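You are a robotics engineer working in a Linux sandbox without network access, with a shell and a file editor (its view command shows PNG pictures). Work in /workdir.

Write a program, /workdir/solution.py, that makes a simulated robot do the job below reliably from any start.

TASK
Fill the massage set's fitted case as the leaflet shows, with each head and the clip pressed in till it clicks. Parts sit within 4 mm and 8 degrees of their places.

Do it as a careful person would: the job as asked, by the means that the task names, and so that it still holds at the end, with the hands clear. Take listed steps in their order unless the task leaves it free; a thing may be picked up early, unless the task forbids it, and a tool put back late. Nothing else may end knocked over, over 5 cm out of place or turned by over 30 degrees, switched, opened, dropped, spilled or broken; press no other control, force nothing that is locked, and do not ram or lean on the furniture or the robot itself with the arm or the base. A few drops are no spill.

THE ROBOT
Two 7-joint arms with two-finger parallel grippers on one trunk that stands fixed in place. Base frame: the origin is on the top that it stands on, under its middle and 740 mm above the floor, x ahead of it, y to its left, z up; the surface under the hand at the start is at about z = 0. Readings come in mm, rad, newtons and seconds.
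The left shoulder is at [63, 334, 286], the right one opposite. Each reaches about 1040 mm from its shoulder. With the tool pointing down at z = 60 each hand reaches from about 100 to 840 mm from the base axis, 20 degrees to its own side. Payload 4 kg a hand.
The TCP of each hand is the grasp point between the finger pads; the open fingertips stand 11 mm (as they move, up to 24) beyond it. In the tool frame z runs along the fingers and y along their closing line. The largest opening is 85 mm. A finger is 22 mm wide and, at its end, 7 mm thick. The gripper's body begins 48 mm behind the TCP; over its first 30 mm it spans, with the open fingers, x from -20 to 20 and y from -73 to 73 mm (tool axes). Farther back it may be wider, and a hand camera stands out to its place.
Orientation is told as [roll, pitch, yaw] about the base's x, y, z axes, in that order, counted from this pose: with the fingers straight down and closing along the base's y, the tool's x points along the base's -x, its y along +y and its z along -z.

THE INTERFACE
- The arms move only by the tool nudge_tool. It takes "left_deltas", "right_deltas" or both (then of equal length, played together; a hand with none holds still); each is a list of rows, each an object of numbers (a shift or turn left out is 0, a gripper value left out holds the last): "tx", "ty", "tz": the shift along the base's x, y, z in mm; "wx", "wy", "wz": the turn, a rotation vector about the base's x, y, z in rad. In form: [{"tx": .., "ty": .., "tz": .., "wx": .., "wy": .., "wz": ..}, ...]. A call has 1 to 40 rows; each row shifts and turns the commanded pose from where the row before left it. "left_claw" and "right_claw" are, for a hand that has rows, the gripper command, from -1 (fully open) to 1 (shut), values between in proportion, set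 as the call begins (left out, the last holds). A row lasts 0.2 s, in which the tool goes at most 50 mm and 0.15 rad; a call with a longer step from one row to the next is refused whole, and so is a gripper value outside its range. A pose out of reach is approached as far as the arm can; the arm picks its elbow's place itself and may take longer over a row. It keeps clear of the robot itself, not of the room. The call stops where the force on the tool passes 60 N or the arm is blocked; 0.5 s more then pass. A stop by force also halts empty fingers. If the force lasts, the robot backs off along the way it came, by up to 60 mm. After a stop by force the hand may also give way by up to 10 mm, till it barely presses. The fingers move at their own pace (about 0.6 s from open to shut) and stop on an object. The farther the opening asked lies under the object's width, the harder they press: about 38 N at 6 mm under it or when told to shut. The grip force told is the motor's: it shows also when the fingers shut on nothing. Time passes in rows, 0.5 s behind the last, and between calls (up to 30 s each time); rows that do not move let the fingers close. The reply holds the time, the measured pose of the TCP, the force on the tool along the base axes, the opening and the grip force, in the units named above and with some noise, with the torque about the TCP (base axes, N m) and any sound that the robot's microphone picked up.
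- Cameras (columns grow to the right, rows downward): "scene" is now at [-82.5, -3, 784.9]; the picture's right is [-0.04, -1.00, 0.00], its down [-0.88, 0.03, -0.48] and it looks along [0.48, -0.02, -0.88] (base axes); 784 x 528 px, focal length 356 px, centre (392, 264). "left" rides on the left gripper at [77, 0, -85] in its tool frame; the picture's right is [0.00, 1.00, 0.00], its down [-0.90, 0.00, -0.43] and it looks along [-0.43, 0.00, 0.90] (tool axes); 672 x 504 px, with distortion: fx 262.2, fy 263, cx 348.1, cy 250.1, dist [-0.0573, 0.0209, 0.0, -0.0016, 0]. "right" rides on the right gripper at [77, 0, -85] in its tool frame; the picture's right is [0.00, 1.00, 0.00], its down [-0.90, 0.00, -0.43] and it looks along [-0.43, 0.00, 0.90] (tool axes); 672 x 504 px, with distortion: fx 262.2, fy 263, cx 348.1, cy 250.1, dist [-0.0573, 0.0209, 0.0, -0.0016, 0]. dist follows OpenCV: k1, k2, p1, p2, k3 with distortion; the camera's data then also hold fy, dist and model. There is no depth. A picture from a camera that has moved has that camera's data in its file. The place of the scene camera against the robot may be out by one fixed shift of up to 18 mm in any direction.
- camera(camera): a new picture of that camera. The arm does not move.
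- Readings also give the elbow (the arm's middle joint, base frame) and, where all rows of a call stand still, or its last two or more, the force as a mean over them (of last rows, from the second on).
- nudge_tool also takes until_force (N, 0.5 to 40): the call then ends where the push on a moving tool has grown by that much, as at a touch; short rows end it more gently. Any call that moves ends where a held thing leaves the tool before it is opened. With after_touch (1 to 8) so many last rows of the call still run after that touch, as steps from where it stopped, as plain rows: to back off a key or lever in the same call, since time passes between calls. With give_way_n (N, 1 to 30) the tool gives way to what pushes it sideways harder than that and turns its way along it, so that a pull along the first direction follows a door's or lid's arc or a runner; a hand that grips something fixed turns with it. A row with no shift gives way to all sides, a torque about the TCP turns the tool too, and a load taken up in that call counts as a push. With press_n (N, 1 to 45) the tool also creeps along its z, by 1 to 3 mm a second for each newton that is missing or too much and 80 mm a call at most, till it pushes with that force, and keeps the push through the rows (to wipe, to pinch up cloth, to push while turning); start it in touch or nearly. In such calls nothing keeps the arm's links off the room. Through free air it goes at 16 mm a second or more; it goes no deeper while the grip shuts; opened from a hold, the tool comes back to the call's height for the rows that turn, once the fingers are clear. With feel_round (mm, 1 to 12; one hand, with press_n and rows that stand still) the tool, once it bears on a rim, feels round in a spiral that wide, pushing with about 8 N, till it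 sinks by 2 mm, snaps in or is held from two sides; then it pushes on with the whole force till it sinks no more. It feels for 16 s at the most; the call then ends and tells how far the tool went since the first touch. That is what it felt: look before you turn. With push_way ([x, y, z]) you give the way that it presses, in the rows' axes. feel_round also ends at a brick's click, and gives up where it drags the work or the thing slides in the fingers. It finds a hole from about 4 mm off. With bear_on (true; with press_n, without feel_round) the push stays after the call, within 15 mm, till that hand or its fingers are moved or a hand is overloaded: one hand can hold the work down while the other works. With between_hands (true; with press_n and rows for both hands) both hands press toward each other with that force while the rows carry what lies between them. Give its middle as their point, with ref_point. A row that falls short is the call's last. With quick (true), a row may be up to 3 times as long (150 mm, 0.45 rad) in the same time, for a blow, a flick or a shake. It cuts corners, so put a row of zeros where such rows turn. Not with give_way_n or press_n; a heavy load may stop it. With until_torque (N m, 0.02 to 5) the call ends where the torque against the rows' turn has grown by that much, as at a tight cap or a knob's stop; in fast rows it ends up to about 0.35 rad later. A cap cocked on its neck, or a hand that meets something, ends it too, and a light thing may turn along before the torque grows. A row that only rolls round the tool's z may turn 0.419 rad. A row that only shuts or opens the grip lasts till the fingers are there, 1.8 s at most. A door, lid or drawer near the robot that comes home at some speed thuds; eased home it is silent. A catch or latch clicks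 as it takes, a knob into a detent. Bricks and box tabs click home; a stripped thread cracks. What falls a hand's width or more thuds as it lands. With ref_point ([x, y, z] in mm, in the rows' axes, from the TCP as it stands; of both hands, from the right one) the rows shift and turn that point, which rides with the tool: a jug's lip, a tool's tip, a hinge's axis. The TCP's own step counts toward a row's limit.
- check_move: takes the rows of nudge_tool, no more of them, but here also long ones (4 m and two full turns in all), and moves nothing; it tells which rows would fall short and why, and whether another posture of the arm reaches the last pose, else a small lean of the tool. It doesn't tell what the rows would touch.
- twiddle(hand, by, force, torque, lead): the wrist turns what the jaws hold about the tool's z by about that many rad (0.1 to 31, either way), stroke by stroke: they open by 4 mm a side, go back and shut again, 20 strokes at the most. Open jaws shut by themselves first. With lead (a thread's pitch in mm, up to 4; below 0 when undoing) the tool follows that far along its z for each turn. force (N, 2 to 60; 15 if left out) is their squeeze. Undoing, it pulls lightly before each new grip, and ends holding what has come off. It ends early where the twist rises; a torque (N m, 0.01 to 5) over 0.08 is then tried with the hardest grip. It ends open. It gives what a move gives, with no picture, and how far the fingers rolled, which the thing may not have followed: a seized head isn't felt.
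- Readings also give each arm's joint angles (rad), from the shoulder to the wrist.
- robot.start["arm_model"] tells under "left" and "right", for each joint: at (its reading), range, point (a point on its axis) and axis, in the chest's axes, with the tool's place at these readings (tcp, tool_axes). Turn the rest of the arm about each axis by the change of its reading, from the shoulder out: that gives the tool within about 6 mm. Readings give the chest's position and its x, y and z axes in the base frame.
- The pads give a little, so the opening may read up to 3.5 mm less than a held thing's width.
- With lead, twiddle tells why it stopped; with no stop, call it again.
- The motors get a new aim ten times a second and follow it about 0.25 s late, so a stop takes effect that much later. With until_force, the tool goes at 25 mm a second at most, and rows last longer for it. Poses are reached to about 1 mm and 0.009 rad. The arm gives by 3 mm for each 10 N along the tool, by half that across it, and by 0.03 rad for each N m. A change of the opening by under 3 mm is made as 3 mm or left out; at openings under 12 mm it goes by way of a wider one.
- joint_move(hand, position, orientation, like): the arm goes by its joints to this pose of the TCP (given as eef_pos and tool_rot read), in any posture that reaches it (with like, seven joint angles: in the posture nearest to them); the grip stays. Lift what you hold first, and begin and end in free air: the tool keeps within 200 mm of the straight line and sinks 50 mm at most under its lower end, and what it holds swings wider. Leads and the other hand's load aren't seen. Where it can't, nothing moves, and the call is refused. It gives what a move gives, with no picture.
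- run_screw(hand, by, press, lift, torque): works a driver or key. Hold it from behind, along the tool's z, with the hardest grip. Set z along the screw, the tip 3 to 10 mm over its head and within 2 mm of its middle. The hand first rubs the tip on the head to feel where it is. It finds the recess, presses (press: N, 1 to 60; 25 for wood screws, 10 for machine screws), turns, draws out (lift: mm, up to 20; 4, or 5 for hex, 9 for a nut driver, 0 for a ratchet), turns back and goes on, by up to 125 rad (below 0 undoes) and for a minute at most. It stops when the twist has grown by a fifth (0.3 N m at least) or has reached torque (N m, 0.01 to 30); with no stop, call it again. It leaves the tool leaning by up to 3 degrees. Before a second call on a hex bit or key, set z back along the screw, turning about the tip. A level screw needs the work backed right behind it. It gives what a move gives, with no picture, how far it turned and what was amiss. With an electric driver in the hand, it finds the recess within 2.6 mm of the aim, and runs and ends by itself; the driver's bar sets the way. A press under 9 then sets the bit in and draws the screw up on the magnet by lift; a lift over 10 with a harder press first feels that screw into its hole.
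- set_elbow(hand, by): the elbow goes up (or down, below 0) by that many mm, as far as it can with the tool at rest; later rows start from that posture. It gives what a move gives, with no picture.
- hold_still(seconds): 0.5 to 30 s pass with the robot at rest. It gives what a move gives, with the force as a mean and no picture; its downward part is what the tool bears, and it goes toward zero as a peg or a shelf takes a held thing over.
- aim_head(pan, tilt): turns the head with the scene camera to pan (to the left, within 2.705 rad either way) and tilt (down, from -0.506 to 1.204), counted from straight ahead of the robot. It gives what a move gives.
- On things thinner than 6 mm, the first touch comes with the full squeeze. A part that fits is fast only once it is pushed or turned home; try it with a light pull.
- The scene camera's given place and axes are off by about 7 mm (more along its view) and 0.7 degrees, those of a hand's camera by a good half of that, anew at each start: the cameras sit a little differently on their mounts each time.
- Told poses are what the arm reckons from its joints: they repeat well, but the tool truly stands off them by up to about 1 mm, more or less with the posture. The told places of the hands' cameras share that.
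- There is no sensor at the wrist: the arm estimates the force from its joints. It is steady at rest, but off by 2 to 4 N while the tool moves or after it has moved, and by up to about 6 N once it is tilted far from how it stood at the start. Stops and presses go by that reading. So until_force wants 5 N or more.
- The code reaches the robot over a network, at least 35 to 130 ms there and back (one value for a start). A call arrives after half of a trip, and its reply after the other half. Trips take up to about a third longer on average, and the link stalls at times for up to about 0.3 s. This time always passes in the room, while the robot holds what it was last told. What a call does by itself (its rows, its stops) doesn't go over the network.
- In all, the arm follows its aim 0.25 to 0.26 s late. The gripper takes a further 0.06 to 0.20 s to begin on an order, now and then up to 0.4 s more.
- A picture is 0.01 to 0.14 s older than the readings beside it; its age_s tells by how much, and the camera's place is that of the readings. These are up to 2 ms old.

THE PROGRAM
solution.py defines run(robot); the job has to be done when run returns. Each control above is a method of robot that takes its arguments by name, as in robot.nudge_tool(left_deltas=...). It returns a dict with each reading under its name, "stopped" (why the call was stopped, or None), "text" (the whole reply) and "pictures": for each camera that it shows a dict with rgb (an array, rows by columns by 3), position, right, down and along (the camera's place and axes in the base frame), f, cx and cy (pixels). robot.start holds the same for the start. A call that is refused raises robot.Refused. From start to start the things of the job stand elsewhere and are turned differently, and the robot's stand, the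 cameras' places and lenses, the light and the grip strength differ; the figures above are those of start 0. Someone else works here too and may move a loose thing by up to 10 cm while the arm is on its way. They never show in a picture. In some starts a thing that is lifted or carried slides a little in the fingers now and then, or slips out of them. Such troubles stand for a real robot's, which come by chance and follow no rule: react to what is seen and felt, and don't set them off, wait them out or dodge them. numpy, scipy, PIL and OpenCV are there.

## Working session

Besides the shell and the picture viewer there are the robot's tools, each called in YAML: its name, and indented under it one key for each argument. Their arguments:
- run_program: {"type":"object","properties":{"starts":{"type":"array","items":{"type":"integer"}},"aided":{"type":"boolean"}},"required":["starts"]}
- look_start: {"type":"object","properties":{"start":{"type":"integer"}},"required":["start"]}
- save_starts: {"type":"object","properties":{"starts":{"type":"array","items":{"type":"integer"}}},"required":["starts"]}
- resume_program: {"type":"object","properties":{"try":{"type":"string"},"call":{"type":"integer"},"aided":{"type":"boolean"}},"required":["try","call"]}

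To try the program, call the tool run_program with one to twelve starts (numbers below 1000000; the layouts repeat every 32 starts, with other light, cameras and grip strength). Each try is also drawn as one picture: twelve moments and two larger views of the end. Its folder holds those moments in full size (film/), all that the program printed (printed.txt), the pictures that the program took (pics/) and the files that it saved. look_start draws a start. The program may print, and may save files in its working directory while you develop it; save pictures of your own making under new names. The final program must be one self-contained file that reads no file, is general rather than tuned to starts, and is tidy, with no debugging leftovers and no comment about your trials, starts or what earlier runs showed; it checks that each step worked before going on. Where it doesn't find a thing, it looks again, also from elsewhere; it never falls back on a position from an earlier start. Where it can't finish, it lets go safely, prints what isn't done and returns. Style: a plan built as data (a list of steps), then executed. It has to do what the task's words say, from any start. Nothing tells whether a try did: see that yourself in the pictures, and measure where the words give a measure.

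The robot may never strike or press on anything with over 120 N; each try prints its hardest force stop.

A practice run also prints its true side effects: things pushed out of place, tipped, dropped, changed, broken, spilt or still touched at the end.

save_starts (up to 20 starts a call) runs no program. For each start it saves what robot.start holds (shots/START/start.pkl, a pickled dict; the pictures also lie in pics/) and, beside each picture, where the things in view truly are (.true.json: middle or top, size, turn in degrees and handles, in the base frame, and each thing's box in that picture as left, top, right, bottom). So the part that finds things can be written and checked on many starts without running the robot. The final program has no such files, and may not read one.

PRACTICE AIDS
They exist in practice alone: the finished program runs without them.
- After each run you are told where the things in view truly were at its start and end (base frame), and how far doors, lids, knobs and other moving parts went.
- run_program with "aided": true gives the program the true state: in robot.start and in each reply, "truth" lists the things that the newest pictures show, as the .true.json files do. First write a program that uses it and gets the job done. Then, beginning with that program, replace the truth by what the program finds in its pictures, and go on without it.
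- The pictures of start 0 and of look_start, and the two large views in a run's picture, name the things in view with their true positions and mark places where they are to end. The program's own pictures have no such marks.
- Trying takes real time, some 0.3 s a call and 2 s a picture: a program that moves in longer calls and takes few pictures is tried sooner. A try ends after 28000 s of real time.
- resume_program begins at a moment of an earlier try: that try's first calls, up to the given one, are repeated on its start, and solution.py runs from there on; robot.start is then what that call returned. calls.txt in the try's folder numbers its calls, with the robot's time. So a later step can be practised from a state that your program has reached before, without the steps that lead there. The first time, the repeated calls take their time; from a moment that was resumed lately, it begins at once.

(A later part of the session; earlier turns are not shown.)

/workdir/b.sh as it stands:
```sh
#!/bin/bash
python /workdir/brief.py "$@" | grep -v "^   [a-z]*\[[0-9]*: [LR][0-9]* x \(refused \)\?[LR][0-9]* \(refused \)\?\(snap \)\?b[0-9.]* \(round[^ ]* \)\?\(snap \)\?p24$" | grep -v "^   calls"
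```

run_program:
  starts: [109,110,111,112,113,114]
  aided: true

```text
start 109: the program ran to its end; ended at 873 s after 467 calls; force stops 0; side effects: none; picture: runs/035_start109/film.png
truly, at the start (base frame, mm): fitted case middle [385.0, 83.0, 15.0], turned -93.0 degrees; display massage gun middle [316.0, 403.0, 24.0], turned -172.0 degrees; battery pack middle [474.0, 442.0, 18.0], turned -61.0 degrees; charger middle [207.0, -359.0, 32.0], turned -126.0 degrees; oil bottle middle [187.0, -261.0, 38.0], turned 152.0 degrees; ball head middle [325.0, -263.0, 16.0], turned 30.0 degrees; flat head middle [350.0, -180.0, 15.0], turned -2.0 degrees; bullet head middle [512.0, -169.0, 12.0], turned 162.0 degrees; fork head middle [419.0, -179.0, 10.0], turned -80.0 degrees; cushion head middle [380.0, -351.0, 18.0], turned 88.0 degrees; wedge head middle [210.0, -118.0, 11.0], turned -89.0 degrees; dome head middle [417.0, -244.0, 14.0], turned 16.0 degrees; holding clip middle [106.0, 194.0, 10.0], turned 132.0 degrees; leaflet middle [639.0, 97.0, 133.0], turned -88.0 degrees; bulb cage middle [365.0, -475.0, 38.0], turned -90.0 degrees; bulb cage middle [365.0, -565.0, 38.0], turned -90.0 degrees
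truly, at the end (base frame, mm): fitted case middle [385.0, 83.0, 15.0], turned -93.0 degrees; display massage gun middle [360.0, 165.0, 36.0], turned -94.0 degrees; battery pack middle [334.0, 45.0, 30.0], turned -93.0 degrees; charger middle [301.0, -37.0, 44.0], turned -93.0 degrees; oil bottle middle [375.0, -42.0, 50.0], turned -171.0 degrees; ball head middle [474.0, 232.0, 45.0], turned -139.0 degrees; flat head middle [472.0, 181.0, 38.0], turned 155.0 degrees; bullet head middle [469.0, 129.0, 46.0], turned 178.0 degrees; fork head middle [467.0, 79.0, 45.0], turned 88.0 degrees; cushion head middle [464.0, 28.0, 41.0], turned 177.0 degrees; wedge head middle [461.0, -23.0, 45.0], turned 87.0 degrees; dome head middle [459.0, -74.0, 38.0], turned 166.0 degrees; holding clip middle [346.0, 197.0, 39.0], turned 87.0 degrees; leaflet middle [639.0, 97.0, 133.0], turned -88.0 degrees
The case is filled.
calls 467 clock 872.6 real 584 cpu 116

start 110: the program ran to its end; ended at 891 s after 485 calls; force stops 0; side effects: none; picture: runs/035_start110/film.png
truly, at the start (base frame, mm): fitted case middle [323.0, 281.0, 15.0], turned 178.0 degrees; display massage gun middle [106.0, 545.0, 24.0], turned -86.0 degrees; battery pack middle [459.0, 474.0, 18.0], turned 75.0 degrees; charger middle [455.0, -298.0, 32.0], turned -94.0 degrees; oil bottle middle [393.0, 92.0, 38.0], turned 152.0 degrees; ball head middle [362.0, -131.0, 16.0], turned 157.0 degrees; flat head middle [509.0, -124.0, 15.0], turned 17.0 degrees; bullet head middle [474.0, -215.0, 12.0], turned 151.0 degrees; fork head middle [315.0, 6.0, 10.0], turned -104.0 degrees; cushion head middle [579.0, -172.0, 18.0], turned -95.0 degrees; wedge head middle [218.0,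 -12.0, 11.0], turned -121.0 degrees; dome head middle [267.0, -262.0, 14.0], turned 179.0 degrees; holding clip middle [445.0, 608.0, 10.0], turned 106.0 degrees; leaflet middle [636.0, 170.0, 133.0], turned -90.0 degrees; bulb cage middle [365.0, -375.0, 38.0], turned -90.0 degrees
truly, at the end (base frame, mm): fitted case middle [323.0, 281.0, 15.0], turned 178.0 degrees; display massage gun middle [404.0, 306.0, 36.0], turned 177.0 degrees; battery pack middle [285.0, 331.0, 30.0], turned -2.0 degrees; charger middle [202.0, 365.0, 44.0], turned -2.0 degrees; oil bottle middle [199.0, 291.0, 50.0], turned 174.0 degrees; ball head middle [472.0, 193.0, 45.0], turned 179.0 degrees; flat head middle [422.0, 195.0, 38.0], turned -92.0 degrees; bullet head middle [371.0, 197.0, 46.0], turned -93.0 degrees; fork head middle [320.0, 199.0, 45.0], turned 177.0 degrees; cushion head middle [268.0, 201.0, 41.0], turned -92.0 degrees; wedge head middle [218.0, 204.0, 45.0], turned 178.0 degrees; dome head middle [167.0, 206.0, 38.0], turned -98.0 degrees; holding clip middle [437.0, 321.0, 39.0], turned 177.0 degrees
The case is filled.
calls 485 clock 890.3 real 580 cpu 117

start 111: the program ran to its end; ended at 917 s after 483 calls; force stops 0; side effects: none; picture: runs/035_start111/film.png
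truly, at the start (base frame, mm): fitted case middle [394.0, 170.0, 15.0], turned -88.0 degrees; display massage gun middle [288.0, 607.0, 24.0], turned 95.0 degrees; battery pack middle [501.0, 467.0, 18.0], turned -48.0 degrees; charger middle [170.0, -245.0, 32.0], turned 55.0 degrees; oil bottle middle [410.0, -124.0, 38.0], turned 171.0 degrees; ball head middle [140.0, -100.0, 16.0], turned -6.0 degrees; flat head middle [413.0, -193.0, 15.0], turned -179.0 degrees; bullet head middle [240.0, -251.0, 12.0], turned -110.0 degrees; fork head middle [483.0, -106.0, 10.0], turned 0.0 degrees; cushion head middle [609.0, -187.0, 18.0], turned -100.0 degrees; wedge head middle [280.0, -109.0, 11.0], turned 169.0 degrees; dome head middle [407.0, -263.0, 14.0], turned 177.0 degrees; holding clip middle [175.0, 255.0, 10.0], turned -93.0 degrees; leaflet middle [643.0, 134.0, 133.0], turned -90.0 degrees; bulb cage middle [365.0, -375.0, 38.0], turned -90.0 degrees; pink shade middle [265.0, -375.0, 9.0], turned -90.0 degrees
truly, at the end (base frame, mm): fitted case middle [394.0, 170.0, 15.0], turned -88.0 degrees; display massage gun middle [362.0, 249.0, 36.0], turned -88.0 degrees; battery pack middle [347.0, 127.0, 30.0], turned -87.0 degrees; charger middle [321.0, 42.0, 44.0], turned 92.0 degrees; oil bottle middle [395.0, 45.0, 50.0], turned -108.0 degrees; ball head middle [470.0, 327.0, 45.0], turned 139.0 degrees; flat head middle [472.0, 275.0, 38.0], turned -87.0 degrees; bullet head middle [474.0, 225.0, 46.0], turned -177.0 degrees; fork head middle [476.0, 174.0, 45.0], turned 92.0 degrees; cushion head middle [478.0, 123.0, 41.0], turned -178.0 degrees; wedge head middle [480.0, 72.0, 45.0], turned 93.0 degrees; dome head middle [482.0, 21.0, 38.0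], turned 93.0 degrees; holding clip middle [344.0, 281.0, 39.0], turned 92.0 degrees; leaflet middle [643.0, 134.0, 133.0], turned -90.0 degrees
The case is filled.
calls 483 clock 916.9 real 612 cpu 120

start 112: the program ran to its end; ended at 904 s after 478 calls; force stops 0; side effects: none; picture: runs/035_start112/film.png
truly, at the start (base frame, mm): fitted case middle [380.0, 105.0, 15.0], turned -91.0 degrees; display massage gun middle [292.0, 486.0, 24.0], turned 151.0 degrees; battery pack middle [483.0, 432.0, 18.0], turned -34.0 degrees; charger middle [319.0, -252.0, 32.0], turned -8.0 degrees; oil bottle middle [449.0, -392.0, 38.0], turned 65.0 degrees; ball head middle [236.0, -312.0, 16.0], turned -83.0 degrees; flat head middle [309.0, -167.0, 15.0], turned -120.0 degrees; bullet head middle [408.0, -156.0, 12.0], turned 39.0 degrees; fork head middle [199.0, -171.0, 10.0], turned 149.0 degrees; cushion head middle [167.0, -26.0, 18.0], turned -41.0 degrees; wedge head middle [561.0, -325.0, 11.0], turned -49.0 degrees; dome head middle [359.0, -315.0, 14.0], turned -168.0 degrees; holding clip middle [107.0, 220.0, 10.0], turned -108.0 degrees; leaflet middle [633.0, 38.0, 133.0], turned -92.0 degrees; bulb cage middle [365.0, -475.0, 38.0], turned -90.0 degrees
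truly, at the end (base frame, mm): fitted case middle [380.0, 105.0, 15.0], turned -91.0 degrees; display massage gun middle [352.0, 187.0, 36.0], turned -92.0 degrees; battery pack middle [329.0, 66.0, 30.0], turned -91.0 degrees; charger middle [299.0, -18.0, 44.0], turned 89.0 degrees; oil bottle middle [373.0, -20.0, 50.0], turned 84.0 degrees; ball head middle [466.0, 256.0, 45.0], turned 131.0 degrees; flat head middle [464.0, 206.0, 38.0], turned -179.0 degrees; bullet head middle [463.0, 155.0, 46.0], turned 178.0 degrees; fork head middle [462.0, 103.0, 45.0], turned 88.0 degrees; cushion head middle [460.0, 53.0, 41.0], turned 179.0 degrees; wedge head middle [459.0, 2.0, 45.0], turned 88.0 degrees; dome head middle [458.0, -49.0, 38.0], turned 88.0 degrees; holding clip middle [337.0, 219.0, 39.0], turned 88.0 degrees; leaflet middle [633.0, 38.0, 133.0], turned -92.0 degrees; bulb cage middle [365.0, -475.0, 38.0], turned -90.0 degrees
The case is filled.
calls 478 clock 903.4 real 597 cpu 121

start 113: the program ran to its end; ended at 961 s after 505 calls; force stops 0; side effects: none; picture: runs/035_start113/film.png
truly, at the start (base frame, mm): fitted case middle [278.0, 122.0, 15.0], turned 180.0 degrees; display massage gun middle [247.0, 460.0, 24.0], turned 23.0 degrees; battery pack middle [538.0, 391.0, 18.0], turned -34.0 degrees; charger middle [430.0, -280.0, 32.0], turned 42.0 degrees; oil bottle middle [117.0, -145.0, 38.0], turned -163.0 degrees; ball head middle [424.0, -79.0, 16.0], turned 49.0 degrees; flat head middle [553.0, -225.0, 15.0], turned 13.0 degrees; bullet head middle [351.0, -366.0, 12.0], turned -166.0 degrees; fork head middle [481.0, -411.0, 10.0], turned -30.0 degrees; cushion head middle [502.0, -318.0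, 18.0], turned 120.0 degrees; wedge head middle [307.0, -140.0, 11.0], turned 98.0 degrees; dome head middle [426.0, -182.0, 14.0], turned 90.0 degrees; holding clip middle [422.0, 345.0, 10.0], turned -105.0 degrees; leaflet middle [615.0, 48.0, 133.0], turned -94.0 degrees; bulb cage middle [365.0, -475.0, 38.0], turned -90.0 degrees; bulb cage middle [365.0, -565.0, 38.0], turned -90.0 degrees
truly, at the end (base frame, mm): fitted case middle [278.0, 122.0, 15.0], turned 180.0 degrees; display massage gun middle [358.0, 150.0, 36.0], turned 178.0 degrees; battery pack middle [237.0, 172.0, 30.0], turned 0.0 degrees; charger middle [154.0, 201.0, 44.0], turned 180.0 degrees; oil bottle middle [154.0, 127.0, 50.0], turned 175.0 degrees; ball head middle [430.0, 39.0, 45.0], turned -178.0 degrees; flat head middle [380.0, 39.0, 38.0], turned -179.0 degrees; bullet head middle [329.0, 40.0, 46.0], turned -86.0 degrees; fork head middle [278.0, 40.0, 45.0], turned -1.0 degrees; cushion head middle [227.0, 40.0, 41.0], turned 90.0 degrees; wedge head middle [176.0, 41.0, 45.0], turned 180.0 degrees; dome head middle [124.0, 41.0, 38.0], turned -96.0 degrees; holding clip middle [390.0, 166.0, 39.0], turned 179.0 degrees; leaflet middle [615.0, 48.0, 133.0], turned -94.0 degrees
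The case is filled.
calls 505 clock 961.0 real 642 cpu 126

start 114: the program ran to its end; ended at 914 s after 484 calls; force stops 0; side effects: none; picture: runs/035_start114/film.png
truly, at the start (base frame, mm): fitted case middle [333.0, 158.0, 15.0], turned -95.0 degrees; display massage gun middle [236.0, 558.0, 24.0], turned 141.0 degrees; battery pack middle [411.0, 527.0, 18.0], turned -174.0 degrees; charger middle [408.0, -341.0, 32.0], turned -124.0 degrees; oil bottle middle [549.0, -207.0, 38.0], turned -138.0 degrees; ball head middle [421.0, -228.0, 16.0], turned 14.0 degrees; flat head middle [446.0, -154.0, 15.0], turned -168.0 degrees; bullet head middle [65.0, -182.0, 12.0], turned -57.0 degrees; fork head middle [150.0, -46.0, 10.0], turned -1.0 degrees; cushion head middle [328.0, -220.0, 18.0], turned 174.0 degrees; wedge head middle [366.0, -110.0, 11.0], turned 103.0 degrees; dome head middle [313.0, -344.0, 14.0], turned -170.0 degrees; holding clip middle [45.0, 234.0, 10.0], turned 4.0 degrees; leaflet middle [587.0, 106.0, 133.0], turned -88.0 degrees; bulb cage middle [315.0, -425.0, 38.0], turned -90.0 degrees; bulb cage middle [315.0, -515.0, 38.0], turned -90.0 degrees
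truly, at the end (base frame, mm): fitted case middle [333.0, 158.0, 15.0], turned -95.0 degrees; display massage gun middle [311.0, 240.0, 36.0], turned -95.0 degrees; battery pack middle [280.0, 121.0, 30.0], turned 85.0 degrees; charger middle [245.0, 41.0, 44.0], turned -94.0 degrees; oil bottle middle [318.0, 35.0, 50.0], turned -100.0 degrees; ball head middle [426.0, 304.0, 45.0], turned -95.0 degrees; flat head middle [423.0, 253.0, 38.0], turned -177.0 degrees; bullet head middle [419.0, 202.0, 46.0], turned 175.0 degrees; fork head middle [414.0, 152.0, 45.0], turned 85.0 degrees; cushion head middle [410.0, 101.0, 41.0], turned 175.0 degrees; wedge head middle [406.0, 50.0, 45.0], turned 86.0 degrees; dome head middle [402.0, 0.0, 38.0], turned -95.0 degrees; holding clip middle [297.0, 274.0, 39.0], turned 84.0 degrees; leaflet middle [587.0, 106.0, 133.0], turned -88.0 degrees
The case is filled.
calls 484 clock 913.9 real 596 cpu 116
```

```bash
cd /workdir; ./b.sh 035 | cut -c1-260
```

```text
035_start109 stock []
   flat[146: R0 R1 x L2 b15.8 snap p24
   FINAL OK worst 1.7 unseen 0
035_start110 stock []
   clip[72: L0 L0 touch R0 x L0 b12.9 snap p24
   FINAL OK worst 2.1 unseen 0
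035_start111 stock []
   clip[74: R0 <the clip is not where it was> FIND[82 found [ 0.9 -0.4  0.4] tilt90 z0.0 R0 x L1 b13.0 snap p24
   FINAL OK worst 1.7 unseen 0
035_start112 stock []
   gun[34: L0 <the gun is not where it was> FIND[42 found [-0.3 -0.9 -1.3] tilt0 z0.0 L1 L1 b12.1 Rt h-0.5 Rt h-0.6 Rt h-0.3
   FINAL OK worst 1.8 unseen 0
035_start113 stock []
   gun[36: L8 touch <the gun is not where it was> FIND[44 found [-0.9 -0.2 -1.5] tilt0 z0.0 R8 R7 b21.3 round[0.7,-0.9,-12.3] Rt h-0.2 Rt h-0.2 Rt h-0.1
   bullet[212: L15 x refused x R1 b13.4 snap p24
   FINAL OK worst 1.5 unseen 0
035_start114 stock []
   FINAL OK worst 2.2 unseen 0
```

run_program:
  starts: [86,87,88,89,90,115]
  aided: true

```text
start 86: the program ran to its end; ended at 900 s after 481 calls; force stops 0; side effects: none; picture: runs/036_start86/film.png
truly, at the start (base frame, mm): fitted case middle [303.0, 125.0, 15.0], turned 77.0 degrees; display massage gun middle [231.0, 500.0, 24.0], turned -97.0 degrees; battery pack middle [583.0, 559.0, 18.0], turned 2.0 degrees; charger middle [180.0, -243.0, 32.0], turned -2.0 degrees; oil bottle middle [346.0, -133.0, 38.0], turned 25.0 degrees; ball head middle [661.0, -273.0, 16.0], turned -93.0 degrees; flat head middle [332.0, -255.0, 15.0], turned -74.0 degrees; bullet head middle [237.0, -318.0, 12.0], turned 67.0 degrees; fork head middle [435.0, -178.0, 10.0], turned -1.0 degrees; cushion head middle [468.0, -381.0, 18.0], turned 106.0 degrees; wedge head middle [82.0, -61.0, 11.0], turned -80.0 degrees; dome head middle [507.0, -118.0, 14.0], turned -89.0 degrees; holding clip middle [511.0, 439.0, 10.0], turned 163.0 degrees; leaflet middle [629.0, 151.0, 133.0], turned -93.0 degrees; bulb cage middle [365.0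, -425.0, 38.0], turned -90.0 degrees; bulb cage middle [365.0, -515.0, 38.0], turned -90.0 degrees
truly, at the end (base frame, mm): fitted case middle [304.0, 127.0, 15.0], turned 77.0 degrees; display massage gun middle [313.0, 43.0, 36.0], turned 75.0 degrees; battery pack middle [361.0, 156.0, 30.0], turned -103.0 degrees; charger middle [409.0, 231.0, 44.0], turned 77.0 degrees; oil bottle middle [338.0, 248.0, 50.0], turned 30.0 degrees; ball head middle [189.0, -3.0, 45.0], turned 76.0 degrees; flat head middle [201.0, 47.0, 38.0], turned 167.0 degrees; bullet head middle [213.0, 97.0, 46.0], turned 168.0 degrees; fork head middle [224.0, 146.0, 45.0], turned 77.0 degrees; cushion head middle [236.0, 195.0, 41.0], turned 160.0 degrees; wedge head middle [248.0, 245.0, 45.0], turned 77.0 degrees; dome head middle [259.0, 295.0, 38.0], turned 173.0 degrees; holding clip middle [322.0, 8.0, 39.0], turned 77.0 degrees; leaflet middle [629.0, 151.0, 133.0], turned -93.0 degrees
The case is filled.
calls 481 clock 900.1 real 629 cpu 103

start 87: the program ran to its end; ended at 1003 s after 532 calls; force stops 0; side effects: none; picture: runs/036_start87/film.png
truly, at the start (base frame, mm): fitted case middle [375.0, 94.0, 15.0], turned -91.0 degrees; display massage gun middle [309.0, 512.0, 24.0], turned 40.0 degrees; battery pack middle [540.0, 384.0, 18.0], turned 65.0 degrees; charger middle [394.0, -344.0, 32.0], turned 130.0 degrees; oil bottle middle [261.0, -397.0, 38.0], turned 12.0 degrees; ball head middle [522.0, -354.0, 16.0], turned -47.0 degrees; flat head middle [201.0, -83.0, 15.0], turned -42.0 degrees; bullet head middle [427.0, -207.0, 12.0], turned 164.0 degrees; fork head middle [546.0, -215.0, 10.0], turned 145.0 degrees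; cushion head middle [312.0, -180.0, 18.0], turned -54.0 degrees; wedge head middle [238.0, -162.0, 11.0], turned 159.0 degrees; dome head middle [238.0, -287.0, 14.0], turned 32.0 degrees; holding clip middle [181.0, 299.0, 10.0], turned 13.0 degrees; leaflet middle [617.0, 75.0, 133.0], turned -92.0 degrees; bulb cage middle [365.0, -475.0, 38.0], turned -90.0 degrees; bulb cage middle [365.0, -565.0, 38.0], turned -90.0 degrees
truly, at the end (base frame, mm): fitted case middle [375.0, 95.0, 15.0], turned -91.0 degrees; display massage gun middle [349.0, 176.0, 36.0], turned -91.0 degrees; battery pack middle [325.0, 55.0, 30.0], turned 89.0 degrees; charger middle [294.0, -30.0, 44.0], turned -90.0 degrees; oil bottle middle [369.0, -30.0, 50.0], turned 79.0 degrees; ball head middle [460.0, 246.0, 45.0], turned 136.0 degrees; flat head middle [459.0, 195.0, 38.0], turned -178.0 degrees; bullet head middle [458.0, 144.0, 46.0], turned 178.0 degrees; fork head middle [457.0, 93.0, 45.0], turned 89.0 degrees; cushion head middle [456.0, 42.0, 41.0], turned 179.0 degrees; wedge head middle [455.0, -9.0, 45.0], turned -91.0 degrees; dome head middle [454.0, -60.0, 38.0], turned 168.0 degrees; holding clip middle [332.0, 207.0, 39.0], turned 89.0 degrees; leaflet middle [617.0, 75.0, 133.0], turned -92.0 degrees
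The case is filled.
calls 532 clock 1002.4 real 663 cpu 97

start 88: the program ran to its end; ended at 1100 s after 565 calls; force stops 0; side effects: none; picture: runs/036_start88/film.png
truly, at the start (base frame, mm): fitted case middle [378.0, -11.0, 15.0], turned -96.0 degrees; display massage gun middle [312.0, 412.0, 24.0], turned -173.0 degrees; battery pack middle [565.0, 393.0, 18.0], turned -41.0 degrees; charger middle [133.0, -258.0, 32.0], turned 99.0 degrees; oil bottle middle [415.0, -372.0, 38.0], turned -27.0 degrees; ball head middle [185.0, -417.0, 16.0], turned -159.0 degrees; flat head middle [565.0, -393.0, 15.0], turned -155.0 degrees; bullet head middle [478.0, -392.0, 12.0], turned -105.0 degrees; fork head middle [303.0, -270.0, 10.0], turned 159.0 degrees; cushion head middle [441.0, -497.0, 18.0], turned -166.0 degrees; wedge head middle [288.0, -376.0, 11.0], turned -130.0 degrees; dome head middle [116.0, -178.0, 14.0], turned 178.0 degrees; holding clip middle [148.0, -76.0, 10.0], turned -135.0 degrees; bulb cage middle [365.0, -575.0, 38.0], turned -90.0 degrees; bulb cage middle [365.0, -665.0, 38.0], turned -90.0 degrees; bulb cage middle [465.0, -720.0, 38.0], turned -90.0 degrees
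truly, at the end (base frame, mm): fitted case middle [379.0, -12.0, 15.0], turned -95.0 degrees; display massage gun middle [357.0, 70.0, 36.0], turned -95.0 degrees; battery pack middle [325.0, -47.0, 30.0], turned -95.0 degrees; charger middle [290.0, -130.0, 44.0], turned 84.0 degrees; oil bottle middle [362.0, -137.0, 50.0], turned 39.0 degrees; ball head middle [475.0, 132.0, 45.0], turned 173.0 degrees; flat head middle [470.0, 82.0, 38.0], turned 165.0 degrees; bullet head middle [465.0, 31.0, 46.0], turned 174.0 degrees; fork head middle [461.0, -20.0, 45.0], turned 84.0 degrees; cushion head middle [456.0, -70.0, 41.0], turned -175.0 degrees; wedge head middle [451.0, -121.0, 45.0], turned 85.0 degrees; dome head middle [446.0, -172.0, 38.0], turned 177.0 degrees; holding clip middle [344.0, 104.0, 39.0], turned 85.0 degrees; leaflet middle [645.0, -81.0, 133.0], turned -90.0 degrees
The case is filled.
calls 565 clock 1099.1 real 724 cpu 137

start 89: the program ran to its end; ended at 837 s after 448 calls; force stops 0; side effects: none; picture: runs/036_start89/film.png
truly, at the start (base frame, mm): fitted case middle [387.0, 164.0, 15.0], turned -94.0 degrees; display massage gun middle [181.0, 489.0, 24.0], turned 89.0 degrees; battery pack middle [648.0, 492.0, 18.0], turned 137.0 degrees; charger middle [459.0, -77.0, 32.0], turned -162.0 degrees; oil bottle middle [320.0, -148.0, 38.0], turned -180.0 degrees; ball head middle [362.0, -240.0, 16.0], turned 96.0 degrees; flat head middle [161.0, -314.0, 15.0], turned -147.0 degrees; bullet head middle [248.0, -121.0, 12.0], turned -148.0 degrees; fork head middle [579.0, -267.0, 10.0], turned 117.0 degrees; cushion head middle [614.0, -109.0, 18.0], turned -75.0 degrees; wedge head middle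 [460.0, -341.0, 11.0], turned 159.0 degrees; dome head middle [483.0, -186.0, 14.0], turned 167.0 degrees; holding clip middle [457.0, 458.0, 10.0], turned 95.0 degrees; leaflet middle [636.0, 170.0, 133.0], turned -90.0 degrees; bulb cage middle [365.0, -375.0, 38.0], turned -90.0 degrees; pink shade middle [265.0, -375.0, 9.0], turned -90.0 degrees
truly, at the end (base frame, mm): fitted case middle [387.0, 164.0, 15.0], turned -94.0 degrees; display massage gun middle [364.0, 244.0, 36.0], turned -93.0 degrees; battery pack middle [336.0, 126.0, 30.0], turned 86.0 degrees; charger middle [301.0, 45.0, 44.0], turned -94.0 degrees; oil bottle middle [374.0, 41.0, 50.0], turned 146.0 degrees; ball head middle [479.0, 311.0, 45.0], turned -95.0 degrees; flat head middle [475.0, 260.0, 38.0], turned -127.0 degrees; bullet head middle [472.0, 209.0, 46.0], turned 175.0 degrees; fork head middle [469.0, 158.0, 45.0], turned 86.0 degrees; cushion head middle [465.0, 108.0, 41.0], turned 177.0 degrees; wedge head middle [462.0, 57.0, 45.0], turned 86.0 degrees; dome head middle [458.0, 6.0, 38.0], turned 174.0 degrees; holding clip middle [349.0, 279.0, 39.0], turned 86.0 degrees; bulb cage middle [365.0, -375.0, 38.0], turned -90.0 degrees; leaflet middle [636.0, 170.0, 133.0], turned -90.0 degrees; bulb cage middle [365.0, -465.0, 38.0], turned -90.0 degrees
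The case is filled.
calls 448 clock 836.1 real 562 cpu 94

start 90: the program ran to its end; ended at 902 s after 486 calls; force stops 0; side effects: none; picture: runs/036_start90/film.png
truly, at the start (base frame, mm): fitted case middle [347.0, 10.0, 15.0], turned -92.0 degrees; display massage gun middle [575.0, 297.0, 24.0], turned 92.0 degrees; battery pack middle [435.0, 354.0, 18.0], turned 6.0 degrees; charger middle [544.0, -290.0, 32.0], turned -25.0 degrees; oil bottle middle [385.0, -314.0, 38.0], turned 99.0 degrees; ball head middle [207.0, -468.0, 16.0], turned -116.0 degrees; flat head middle [479.0, -443.0, 15.0], turned -20.0 degrees; bullet head middle [315.0, -494.0, 12.0], turned -172.0 degrees; fork head middle [364.0, -412.0, 10.0], turned -8.0 degrees; cushion head middle [456.0, -560.0, 18.0], turned -68.0 degrees; wedge head middle [173.0, 15.0, 11.0], turned 111.0 degrees; dome head middle [334.0, -315.0, 14.0], turned -86.0 degrees; holding clip middle [337.0, 327.0, 10.0], turned 144.0 degrees; leaflet middle [643.0, -19.0, 133.0], turned -89.0 degrees; bulb cage middle [365.0, -575.0, 38.0], turned -90.0 degrees; bulb cage middle [365.0, -665.0, 38.0], turned -90.0 degrees
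truly, at the end (base frame, mm): fitted case middle [347.0, 10.0, 15.0], turned -92.0 degrees; display massage gun middle [321.0, 91.0, 36.0], turned -91.0 degrees; battery pack middle [297.0, -31.0, 30.0], turned -92.0 degrees; charger middle [265.0, -112.0, 44.0], turned 89.0 degrees; oil bottle middle [337.0, -115.0, 50.0], turned 124.0 degrees; ball head middle [433.0, 160.0, 45.0], turned 136.0 degrees; flat head middle [432.0, 109.0, 38.0], turned 179.0 degrees; bullet head middle [430.0, 58.0, 46.0], turned 177.0 degrees; fork head middle [429.0, 7.0, 45.0], turned 89.0 degrees; cushion head middle [427.0, -43.0, 41.0], turned 178.0 degrees; wedge head middle [426.0, -95.0, 45.0], turned 88.0 degrees; dome head middle [425.0, -145.0, 38.0], turned -171.0 degrees; holding clip middle [305.0, 123.0, 39.0], turned 89.0 degrees; bulb cage middle [365.0, -575.0, 38.0], turned -90.0 degrees; leaflet middle [643.0, -19.0, 133.0], turned -89.0 degrees
The case is filled.
calls 486 clock 901.7 real 601 cpu 99

start 115: the program ran to its end; ended at 797 s after 461 calls; force stops 0; side effects: none; picture: runs/036_start115/film.png
truly, at the start (base frame, mm): fitted case middle [391.0, 169.0, 15.0], turned -87.0 degrees; display massage gun middle [154.0, 517.0, 24.0], turned -10.0 degrees; battery pack middle [542.0, 553.0, 18.0], turned 156.0 degrees; charger middle [125.0, 19.0, 32.0], turned -22.0 degrees; oil bottle middle [267.0, -110.0, 38.0], turned 137.0 degrees; ball head middle [194.0, -195.0, 16.0], turned -28.0 degrees; flat head middle [396.0, -94.0, 15.0], turned 113.0 degrees; bullet head middle [449.0, -276.0, 12.0], turned 47.0 degrees; fork head middle [211.0, 55.0, 10.0], turned -106.0 degrees; cushion head middle [410.0,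 -182.0, 18.0], turned 85.0 degrees; wedge head middle [257.0, -281.0, 11.0], turned -21.0 degrees; dome head middle [533.0, -195.0, 14.0], turned -115.0 degrees; holding clip middle [418.0, 474.0, 10.0], turned 65.0 degrees; leaflet middle [647.0, 133.0, 133.0], turned -90.0 degrees; bulb cage middle [365.0, -375.0, 38.0], turned -90.0 degrees
truly, at the end (base frame, mm): fitted case middle [391.0, 169.0, 15.0], turned -87.0 degrees; display massage gun middle [357.0, 247.0, 36.0], turned -87.0 degrees; battery pack middle [343.0, 126.0, 30.0], turned 93.0 degrees; charger middle [320.0, 40.0, 44.0], turned -87.0 degrees; oil bottle middle [393.0, 43.0, 50.0], turned 149.0 degrees; ball head middle [464.0, 326.0, 45.0], turned -89.0 degrees; flat head middle [467.0, 275.0, 38.0], turned -170.0 degrees; bullet head middle [470.0, 224.0, 46.0], turned -176.0 degrees; fork head middle [473.0, 173.0, 45.0], turned 93.0 degrees; cushion head middle [475.0, 122.0, 41.0], turned -177.0 degrees; wedge head middle [478.0, 71.0, 45.0], turned 93.0 degrees; dome head middle [481.0, 21.0, 38.0], turned -163.0 degrees; holding clip middle [340.0, 278.0, 39.0], turned 93.0 degrees; leaflet middle [647.0, 133.0, 133.0], turned -90.0 degrees
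The case is filled.
calls 461 clock 797.2 real 569 cpu 95
```

```bash
cd /workdir; ./b.sh 036 | cut -c1-360
```

```text
036_start115 stock []
   FINAL OK worst 2.1 unseen 0
036_start86 stock []
   FINAL OK worst 1.3 unseen 0
036_start87 stock []
   wedge[303: L8 x R0 b33.9 round[0.6,3.8,-11.6] <the wedge stays on the rim> R0 b32.8 round[-2.1,-3.5,-11.4] <the wedge stays on the rim> R0 touch R0 R0 b16.7 snap p24
   bottle[477: L8 L8 thud <the left arm did not get through: stopped (left hand): the held thing left the t> <the bottle slipped out of the fingers> FIND[489 found [ 0.3 -1.   1. ] tilt0 z0.0 L0 L0 b14.0 Rt h0.0 <The case is filled.>
   FINAL OK worst 1.6 unseen 0
036_start88 stock []
   gun[34: L0 <the left hand was stopped: stopped in row 3 (left hand): the held thing left the> <the gun slipped out of the fingers> FIND[46 found [-0.1  0.5 -1. ] tilt0 z0.0 L8 L8 b15.9 round[-1.7,2.0,-4.1] Lt h-1.0 Lt h-1.0 Lt h-0.7
   ball[132: R45 R33 b27.3 round[-0.6,-1.1,-10.0] snap p24
   fork[230: L0 <the fork is not where it was> FIND[239 found [ 0.1 -0.3 -1.9] tilt94 z-3.0 L14 x R0 b28.5 round[0.3,0.1,-6.2] snap p24
   charger[436: L23 L23 <the left arm did not get through: stopped (left hand): the held thing left the t> <the charger slipped out of the fingers> FIND[447 found [-0.2 13.8 -0.4] tilt90 z0.0 L4 <the charger is not where it was> FIND[469 found [0.  0.4 0.2] tilt90 z0.0 L8 <there is no free way for the left arm> L8 <there is no free way for the left arm> L17 
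   FINAL OK worst 2.3 unseen 0
036_start89 stock []
   flat[149: L47 L34 b16.7 snap p24
   FINAL OK worst 2.6 unseen 0
036_start90 stock []
   fork[219: R0 <the fork is not where it was> FIND[226 found [-1.6 -0.  -0.4] tilt94 z-3.0 L15 x R0 b17.2 snap p24
   FINAL OK worst 1.8 unseen 0
```

run_program:
  starts: [116,117,118,119,120,121]
  aided: true

```text
start 116: the program ran to its end; ended at 869 s after 474 calls; force stops 0; side effects: none; picture: runs/037_start116/film.png
truly, at the start (base frame, mm): fitted case middle [367.0, -33.0, 15.0], turned -91.0 degrees; display massage gun middle [274.0, 342.0, 24.0], turned 143.0 degrees; battery pack middle [511.0, 416.0, 18.0], turned 127.0 degrees; charger middle [312.0, -418.0, 32.0], turned -179.0 degrees; oil bottle middle [518.0, -305.0, 38.0], turned 116.0 degrees; ball head middle [206.0, -432.0, 16.0], turned 23.0 degrees; flat head middle [458.0, -386.0, 15.0], turned -52.0 degrees; bullet head middle [525.0, -414.0, 12.0], turned -63.0 degrees; fork head middle [648.0, -417.0, 10.0], turned -60.0 degrees; cushion head middle [290.0, -362.0, 18.0], turned -168.0 degrees; wedge head middle [499.0, -549.0, 11.0], turned 40.0 degrees; dome head middle [248.0, -261.0, 14.0], turned 161.0 degrees; holding clip middle [497.0, 263.0, 10.0], turned 135.0 degrees; leaflet middle [620.0, -35.0, 133.0], turned -88.0 degrees; bulb cage middle [365.0, -575.0, 38.0], turned -90.0 degrees; bulb cage middle [365.0, -665.0, 38.0], turned -90.0 degrees
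truly, at the end (base frame, mm): fitted case middle [367.0, -33.0, 15.0], turned -91.0 degrees; display massage gun middle [341.0, 48.0, 36.0], turned -91.0 degrees; battery pack middle [316.0, -73.0, 30.0], turned 91.0 degrees; charger middle [288.0, -156.0, 44.0], turned -91.0 degrees; oil bottle middle [359.0, -158.0, 50.0], turned 157.0 degrees; ball head middle [451.0, 119.0, 45.0], turned 131.0 degrees; flat head middle [451.0, 67.0, 38.0], turned 170.0 degrees; bullet head middle [450.0, 17.0, 46.0], turned 178.0 degrees; fork head middle [449.0, -34.0, 45.0], turned 89.0 degrees; cushion head middle [448.0, -85.0, 41.0], turned 177.0 degrees; wedge head middle [447.0, -136.0, 45.0], turned 89.0 degrees; dome head middle [447.0, -187.0, 38.0], turned -172.0 degrees; holding clip middle [324.0, 80.0, 39.0], turned 89.0 degrees; leaflet middle [620.0, -35.0, 133.0], turned -88.0 degrees
The case is filled.
calls 474 clock 869.0 real 689 cpu 101

start 117: the program ran to its end; ended at 830 s after 469 calls; force stops 0; side effects: none; picture: runs/037_start117/film.png
truly, at the start (base frame, mm): fitted case middle [375.0, 88.0, 15.0], turned -92.0 degrees; display massage gun middle [280.0, 450.0, 24.0], turned -6.0 degrees; battery pack middle [442.0, 357.0, 18.0], turned 116.0 degrees; charger middle [159.0, -6.0, 32.0], turned -29.0 degrees; oil bottle middle [143.0, -192.0, 38.0], turned 154.0 degrees; ball head middle [204.0, -373.0, 16.0], turned -45.0 degrees; flat head middle [556.0, -186.0, 15.0], turned 159.0 degrees; bullet head middle [440.0, -184.0, 12.0], turned 59.0 degrees; fork head middle [173.0, 188.0, 10.0], turned -52.0 degrees; cushion head middle [522.0, -420.0, 18.0], turned -103.0 degrees; wedge head middle [244.0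, -193.0, 11.0], turned 142.0 degrees; dome head middle [322.0, -231.0, 14.0], turned 150.0 degrees; holding clip middle [651.0, 374.0, 10.0], turned -42.0 degrees; leaflet middle [623.0, 78.0, 133.0], turned -92.0 degrees; bulb cage middle [365.0, -475.0, 38.0], turned -90.0 degrees
truly, at the end (base frame, mm): fitted case middle [375.0, 88.0, 15.0], turned -92.0 degrees; display massage gun middle [349.0, 168.0, 36.0], turned -92.0 degrees; battery pack middle [325.0, 48.0, 30.0], turned 88.0 degrees; charger middle [293.0, -34.0, 44.0], turned -92.0 degrees; oil bottle middle [364.0, -38.0, 50.0], turned -172.0 degrees; ball head middle [462.0, 238.0, 45.0], turned -92.0 degrees; flat head middle [460.0, 187.0, 38.0], turned 94.0 degrees; bullet head middle [458.0, 136.0, 46.0], turned 177.0 degrees; fork head middle [457.0, 85.0, 45.0], turned 88.0 degrees; cushion head middle [455.0, 34.0, 41.0], turned 178.0 degrees; wedge head middle [453.0, -17.0, 45.0], turned 88.0 degrees; dome head middle [451.0, -68.0, 38.0], turned -180.0 degrees; holding clip middle [334.0, 201.0, 39.0], turned 88.0 degrees; leaflet middle [623.0, 78.0, 133.0], turned -92.0 degrees
The case is filled.
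calls 469 clock 830.1 real 635 cpu 97

start 118: the program ran to its end; ended at 429 s after 175 calls; force stops 0; side effects: none; picture: runs/037_start118/film.png
truly, at the start (base frame, mm): fitted case middle [303.0, 125.0, 15.0], turned 77.0 degrees; display massage gun middle [231.0, 500.0, 24.0], turned -97.0 degrees; battery pack middle [583.0, 559.0, 18.0], turned 2.0 degrees; charger middle [180.0, -243.0, 32.0], turned -2.0 degrees; oil bottle middle [346.0, -133.0, 38.0], turned 25.0 degrees; ball head middle [661.0, -273.0, 16.0], turned -93.0 degrees; flat head middle [332.0, -255.0, 15.0], turned -74.0 degrees; bullet head middle [237.0, -318.0, 12.0], turned 67.0 degrees; fork head middle [435.0, -178.0, 10.0], turned -1.0 degrees; cushion head middle [468.0, -381.0, 18.0], turned 106.0 degrees; wedge head middle [82.0, -61.0, 11.0], turned -80.0 degrees; dome head middle [507.0, -118.0, 14.0], turned -89.0 degrees; holding clip middle [511.0, 439.0, 10.0], turned 163.0 degrees; leaflet middle [629.0, 151.0, 133.0], turned -93.0 degrees; bulb cage middle [365.0, -425.0, 38.0], turned -90.0 degrees; pink shade middle [265.0, -425.0, 9.0], turned -90.0 degrees
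truly, at the end (base frame, mm): fitted case middle [303.0, 125.0, 15.0], turned 77.0 degrees; display massage gun middle [312.0, 40.0, 36.0], turned 77.0 degrees; battery pack middle [583.0, 559.0, 18.0], turned 2.0 degrees; charger middle [180.0, -243.0, 32.0], turned -2.0 degrees; oil bottle middle [346.0, -133.0, 38.0], turned 25.0 degrees; ball head middle [661.0, -273.0, 16.0], turned -93.0 degrees; flat head middle [332.0, -255.0, 15.0], turned -74.0 degrees; bullet head middle [237.0, -318.0, 12.0], turned 67.0 degrees; fork head middle [435.0, -178.0, 10.0], turned -1.0 degrees; cushion head middle [468.0, -381.0, 18.0], turned 106.0 degrees; wedge head middle [82.0, -61.0, 11.0], turned -80.0 degrees; dome head middle [507.0, -118.0, 14.0], turned -89.0 degrees; holding clip middle [321.0, 6.0, 39.0], turned 77.0 degrees; leaflet middle [629.0, 151.0, 133.0], turned -93.0 degrees; bulb cage middle [365.0, -425.0, 38.0], turned -90.0 degrees; pink shade middle [265.0, -425.0, 9.0], turned -90.0 degrees
Stopping: the ball did not go in.
Not in the case: ball, flat, bullet, fork, cushion, wedge, dome, battery, charger, bottle.
FINAL BAD ['ball', 'flat', 'bullet', 'fork', 'cushion', 'wedge', 'dome', 'battery', 'charger', 'bottle'] gun 0.1/0/0 clip 0.7/0/0 ball 543.5/78/0 flat
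calls 175 clock 418.1 real 429 cpu 147

start 119: the program ran to its end; ended at 872 s after 468 calls; force stops 0; side effects: none; picture: runs/037_start119/film.png
truly, at the start (base frame, mm): fitted case middle [375.0, 94.0, 15.0], turned -91.0 degrees; display massage gun middle [309.0, 512.0, 24.0], turned 40.0 degrees; battery pack middle [540.0, 384.0, 18.0], turned 65.0 degrees; charger middle [394.0, -344.0, 32.0], turned 130.0 degrees; oil bottle middle [261.0, -397.0, 38.0], turned 12.0 degrees; ball head middle [522.0, -354.0, 16.0], turned -47.0 degrees; flat head middle [201.0, -83.0, 15.0], turned -42.0 degrees; bullet head middle [427.0, -207.0, 12.0], turned 164.0 degrees; fork head middle [546.0, -215.0, 10.0], turned 145.0 degrees; cushion head middle [312.0, -180.0, 18.0], turned -54.0 degrees; wedge head middle [238.0, -162.0, 11.0], turned 159.0 degrees; dome head middle [238.0, -287.0, 14.0], turned 32.0 degrees; holding clip middle [181.0, 299.0, 10.0], turned 13.0 degrees; leaflet middle [617.0, 75.0, 133.0], turned -92.0 degrees; bulb cage middle [365.0, -475.0, 38.0], turned -90.0 degrees; bulb cage middle [365.0, -565.0, 38.0], turned -90.0 degrees
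truly, at the end (base frame, mm): fitted case middle [375.0, 94.0, 15.0], turned -91.0 degrees; display massage gun middle [348.0, 176.0, 36.0], turned -91.0 degrees; battery pack middle [325.0, 54.0, 30.0], turned 89.0 degrees; charger middle [294.0, -28.0, 44.0], turned -91.0 degrees; oil bottle middle [368.0, -30.0, 50.0], turned 89.0 degrees; ball head middle [460.0, 246.0, 45.0], turned -89.0 degrees; flat head middle [459.0, 195.0, 38.0], turned 178.0 degrees; bullet head middle [458.0, 144.0, 46.0], turned 179.0 degrees; fork head middle [457.0, 93.0, 45.0], turned 89.0 degrees; cushion head middle [456.0, 42.0, 41.0], turned 179.0 degrees; wedge head middle [455.0, -9.0, 45.0], turned 89.0 degrees; dome head middle [454.0, -60.0, 38.0], turned 177.0 degrees; holding clip middle [332.0, 207.0, 39.0], turned 89.0 degrees; leaflet middle [617.0, 75.0, 133.0], turned -92.0 degrees
The case is filled.
calls 468 clock 872.0 real 661 cpu 97

start 120: the program ran to its end; ended at 990 s after 548 calls; force stops 0; side effects: none; picture: runs/037_start120/film.png
truly, at the start (base frame, mm): fitted case middle [378.0, -11.0, 15.0], turned -96.0 degrees; display massage gun middle [312.0, 412.0, 24.0], turned -173.0 degrees; battery pack middle [565.0, 392.0, 18.0], turned -41.0 degrees; charger middle [133.0, -258.0, 32.0], turned 99.0 degrees; oil bottle middle [415.0, -372.0, 38.0], turned -27.0 degrees; ball head middle [185.0, -417.0, 16.0], turned -159.0 degrees; flat head middle [565.0, -393.0, 15.0], turned -155.0 degrees; bullet head middle [478.0, -392.0, 12.0], turned -105.0 degrees; fork head middle [303.0, -270.0, 10.0], turned 159.0 degrees; cushion head middle [441.0, -497.0, 18.0], turned -166.0 degrees; wedge head middle [288.0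, -376.0, 11.0], turned -130.0 degrees; dome head middle [116.0, -178.0, 14.0], turned 178.0 degrees; holding clip middle [148.0, -76.0, 10.0], turned -135.0 degrees; bulb cage middle [365.0, -575.0, 38.0], turned -90.0 degrees; leaflet middle [645.0, -81.0, 133.0], turned -90.0 degrees; bulb cage middle [365.0, -665.0, 38.0], turned -90.0 degrees
truly, at the end (base frame, mm): fitted case middle [378.0, -11.0, 15.0], turned -96.0 degrees; display massage gun middle [359.0, 72.0, 36.0], turned -96.0 degrees; battery pack middle [325.0, -47.0, 30.0], turned -96.0 degrees; charger middle [289.0, -129.0, 44.0], turned 84.0 degrees; oil bottle middle [359.0, -134.0, 50.0], turned 51.0 degrees; ball head middle [475.0, 133.0, 45.0], turned 172.0 degrees; flat head middle [469.0, 81.0, 38.0], turned -80.0 degrees; bullet head middle [465.0, 31.0, 46.0], turned 176.0 degrees; fork head middle [459.0, -19.0, 45.0], turned 85.0 degrees; cushion head middle [454.0, -70.0, 41.0], turned 174.0 degrees; wedge head middle [449.0, -121.0, 45.0], turned 84.0 degrees; dome head middle [444.0, -172.0, 38.0], turned 7.0 degrees; holding clip middle [344.0, 105.0, 39.0], turned 85.0 degrees; bulb cage middle [365.0, -575.0, 38.0], turned -90.0 degrees; leaflet middle [645.0, -81.0, 133.0], turned -90.0 degrees
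The case is filled.
calls 548 clock 989.9 real 769 cpu 121

start 121: the program ran to its end; ended at 824 s after 454 calls; force stops 0; side effects: none; picture: runs/037_start121/film.png
truly, at the start (base frame, mm): fitted case middle [387.0, 164.0, 15.0], turned -94.0 degrees; display massage gun middle [181.0, 489.0, 24.0], turned 89.0 degrees; battery pack middle [648.0, 492.0, 18.0], turned 137.0 degrees; charger middle [459.0, -77.0, 32.0], turned -162.0 degrees; oil bottle middle [320.0, -148.0, 38.0], turned -180.0 degrees; ball head middle [362.0, -240.0, 16.0], turned 96.0 degrees; flat head middle [161.0, -314.0, 15.0], turned -147.0 degrees; bullet head middle [248.0, -121.0, 12.0], turned -148.0 degrees; fork head middle [579.0, -267.0, 10.0], turned 117.0 degrees; cushion head middle [614.0, -109.0, 18.0], turned -75.0 degrees; wedge head middle [460.0, -341.0, 11.0], turned 159.0 degrees; dome head middle [483.0, -186.0, 14.0], turned 167.0 degrees; holding clip middle [457.0, 458.0, 10.0], turned 95.0 degrees; leaflet middle [636.0, 170.0, 133.0], turned -90.0 degrees; bulb cage middle [365.0, -375.0, 38.0], turned -90.0 degrees; pink shade middle [265.0, -375.0, 9.0], turned -90.0 degrees
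truly, at the end (base frame, mm): fitted case middle [387.0, 164.0, 15.0], turned -94.0 degrees; display massage gun middle [364.0, 245.0, 36.0], turned -94.0 degrees; battery pack middle [335.0, 126.0, 30.0], turned 86.0 degrees; charger middle [301.0, 46.0, 44.0], turned -94.0 degrees; oil bottle middle [372.0, 39.0, 50.0], turned -162.0 degrees; ball head middle [479.0, 311.0, 45.0], turned -93.0 degrees; flat head middle [476.0, 260.0, 38.0], turned -124.0 degrees; bullet head middle [472.0, 210.0, 46.0], turned 175.0 degrees; fork head middle [468.0, 158.0, 45.0], turned 86.0 degrees; cushion head middle [465.0, 108.0, 41.0], turned 176.0 degrees; wedge head middle [461.0, 57.0, 45.0], turned 86.0 degrees; dome head middle [458.0, 6.0, 38.0], turned 178.0 degrees; holding clip middle [349.0, 279.0, 39.0], turned 87.0 degrees; bulb cage middle [365.0, -375.0, 38.0], turned -90.0 degrees; leaflet middle [636.0, 170.0, 133.0], turned -90.0 degrees; bulb cage middle [365.0, -465.0, 38.0], turned -90.0 degrees
The case is filled.
calls 454 clock 824.0 real 648 cpu 97
```

```bash
cd /workdir; ./b.sh 037 | cut -c1-300; sed -n '1p;/===== ball/,$p' runs/037_start118/dbg.txt | cut -c1-260 | head -70
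```

```text
037_start116 stock []
   flat[151: R1 x slip? [-2.4 0.4 2.9 0. 24.4 -1.2] err [-0.7 1.  0.7] tilt 63/63 x L1 b17.0 snap p24
   FINAL OK worst 1.4 unseen 0
037_start117 stock []
   FINAL OK worst 2.1 unseen 0
037_start118 stock []
   clip[72: L0 x R1 <the right arm did not get through: stopped (right hand): the held thing left the> <the clip slipped out of the fingers> FIND[99 found [ 0.8  0.1 -1.6] tilt180 z28.0 R30 x refused refused L2 b12.7 snap p24
   ball[161: R1 <there is no free way for the right arm> R15 <there is no free way for the right arm> R15 <there is no free way for the right arm> R1 <there is no free way for the right arm> R30 <there is no free way for the right arm> R30 <there is no free way for the right arm> R16 <there is no fr
   FINAL BAD ['ball', 'flat', 'bullet', 'fork', 'cushion', 'wedge', 'dome', 'battery', 'charger', 'bottle'] gun 0.1/0/0 clip 0.7/0/0 ball 543.5/78/0 flat 327.6/78/0 bullet 413.9/90/0 fork 386.6/94/78 cushion 620.2/90/0 wedge 347.0/90/23 dome 481.0/81/0 battery 462.6/0/75 charger 524.2/0/79 bottle 37
037_start119 stock []
   FINAL OK worst 1.8 unseen 0
037_start120 stock []
   ball[108: R45 R33 b17.0 snap p24
   flat[131: R15 x thud <the right arm did not get through: stopped (right hand): the held thing left the> <the flat slipped out of the fingers> FIND[143 found [-0.4 -0.2 -2.3] tilt82 z-10.0 R23 <the right hand was stopped: stopped in row 3 (right hand): the held thing left t> <the flat slipped out 
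   dome[373: L15 x <the left arm did not get through: stopped (left hand): the held thing left the t> <the dome slipped out of the fingers> FIND[385 found [-0.4 -0.1 -0.1] tilt81 z-9.0 R15 x L0 b15.2 snap p24
   battery[433: L0 <the left hand was stopped: stopped in row 1 (left hand): the held thing left the> <the battery slipped out of the fingers> FIND[445 found [-0.  -1.5 -1.3] tilt0 z0.0 L2 L1 b11.7 Rt h-0.1 Rt h-0.1
   FINAL OK worst 2.5 unseen 0
037_start121 stock []
   flat[151: L47 L34 b17.6 snap p24
   FINAL OK worst 1.6 unseen 0
[8 22s] park left
[161 354s] ===== ball
[161 354s] stroke right ball at [ 661. -296.   26.] lean 1 w 20 cost 2.3
ball: there is no free way for the right arm
[162 356s] stroke right ball at [ 660. -301.   28.] lean 15 w 20 cost 2.4
ball: there is no free way for the right arm
[162 356s] stroke right ball at [ 660. -301.   28.] lean 15 w 20 cost 2.4
ball: there is no free way for the right arm
[162 356s] stroke right ball at [ 661. -296.   26.] lean 1 w 20 cost 2.8
ball: there is no free way for the right arm
[162 356s] stroke right ball at [ 660. -306.   28.] lean 30 w 20 cost 3.9
ball: there is no free way for the right arm
[162 356s] stroke right ball at [ 660. -306.   28.] lean 30 w 20 cost 3.9
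ball: there is no free way for the right arm
[162 356s] stroke right ball at [ 655. -296.   31.] lean 16 w 20 cost 5.1
ball: there is no free way for the right arm
[162 356s] stroke right ball at [ 655. -296.   31.] lean 16 w 20 cost 5.1
ball: there is no free way for the right arm
[162 356s] stroke right ball at [ 661. -292.   28.] lean 15 w 20 cost 5.8
ball: there is no free way for the right arm
[162 356s] stroke right ball at [ 660. -312.   27.] lean 45 w 20 cost 6.3
ball: there is no free way for the right arm
[162 356s] stroke right ball at [ 660. -312.   27.] lean 45 w 20 cost 6.3
ball: there is no free way for the right arm
[162 356s] stroke right ball at [ 662. -268.   32.] lean 15 w 38 cost 7.5
ball: there is no free way for the right arm
[163 367s] stroke right ball at [ 662. -268.   32.] lean 15 w 38 cost 7.5
ball: there is no free way for the right arm
[163 367s] stroke right ball at [ 662. -276.   28.] lean 12 w 65.9835678551923 cost 7.5
ball: there is no free way for the right arm
[164 371s] stroke right ball at [ 662. -271.   31.] lean 30 w 38 cost 8.9
ball: there is no free way for the right arm
[165 374s] stroke right ball at [ 662. -271.   31.] lean 30 w 38 cost 8.9
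ball: there is no free way for the right arm
[165 374s] stroke right ball at [ 658. -276.   30.] lean 19 w 65.9835678551923 cost 10.3
ball: there is no free way for the right arm
[166 380s] stroke right ball at [ 658. -276.   30.] lean 19 w 65.9835678551923 cost 10.3
ball: there is no free way for the right arm
[166 380s] stroke right ball at [ 662. -274.   29.] lean 45 w 38 cost 10.4
ball: there is no free way for the right arm
[167 385s] stroke right ball at [ 662. -274.   29.] lean 45 w 38 cost 10.4
ball: there is no free way for the right arm
[167 385s] stroke right ball at [ 658. -268.   33.] lean 22 w 38 cost 12.1
ball: there is no free way for the right arm
[167 385s] stroke right ball at [ 658. -268.   33.] lean 22 w 38 cost 12.1
ball: there is no free way for the right arm
[167 385s] stroke right ball at [ 657. -273.   34.] lean 34 w 38 cost 13.4
ball: there is no free way for the right arm
[167 385s] stroke right ball at [ 657. -273.   34.] lean 34 w 38 cost 13.4
ball: there is no free way for the right arm
[167 385s] stroke right ball at [ 661. -292.   28.] lean 15 w 20 cost 14.5
ball: there is no free way for the right arm
[168 400s] stroke right ball at [ 658. -279.   33.] lean 47 w 38 cost 14.7
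ball: there is no free way for the right arm
[169 404s] stroke right ball at [ 658. -279.   33.] lean 47 w 38 cost 14.7
ball: there is no free way for the right arm
[169 404s] stroke right ball at [ 661. -286.   28.] lean 30 w 20 cost 17.3
ball: there is no free way for the right arm
[170 410s] stroke right ball at [ 661. -286.   28.] lean 30 w 20 cost 17.3
ball: there is no free way for the right arm
[170 410s] stroke right ball at [ 662. -264.   33.] lean 1 w 38 cost 18.0
ball: there is no free way for the right arm
Stopping: the ball did not go in.
[171 416s] park left
[172 418s] park right
the right arm can't get out of the way
[172 418s] park right
the right arm can't get out of the way
[172 418s] park right
the right arm can't get out of the way
```

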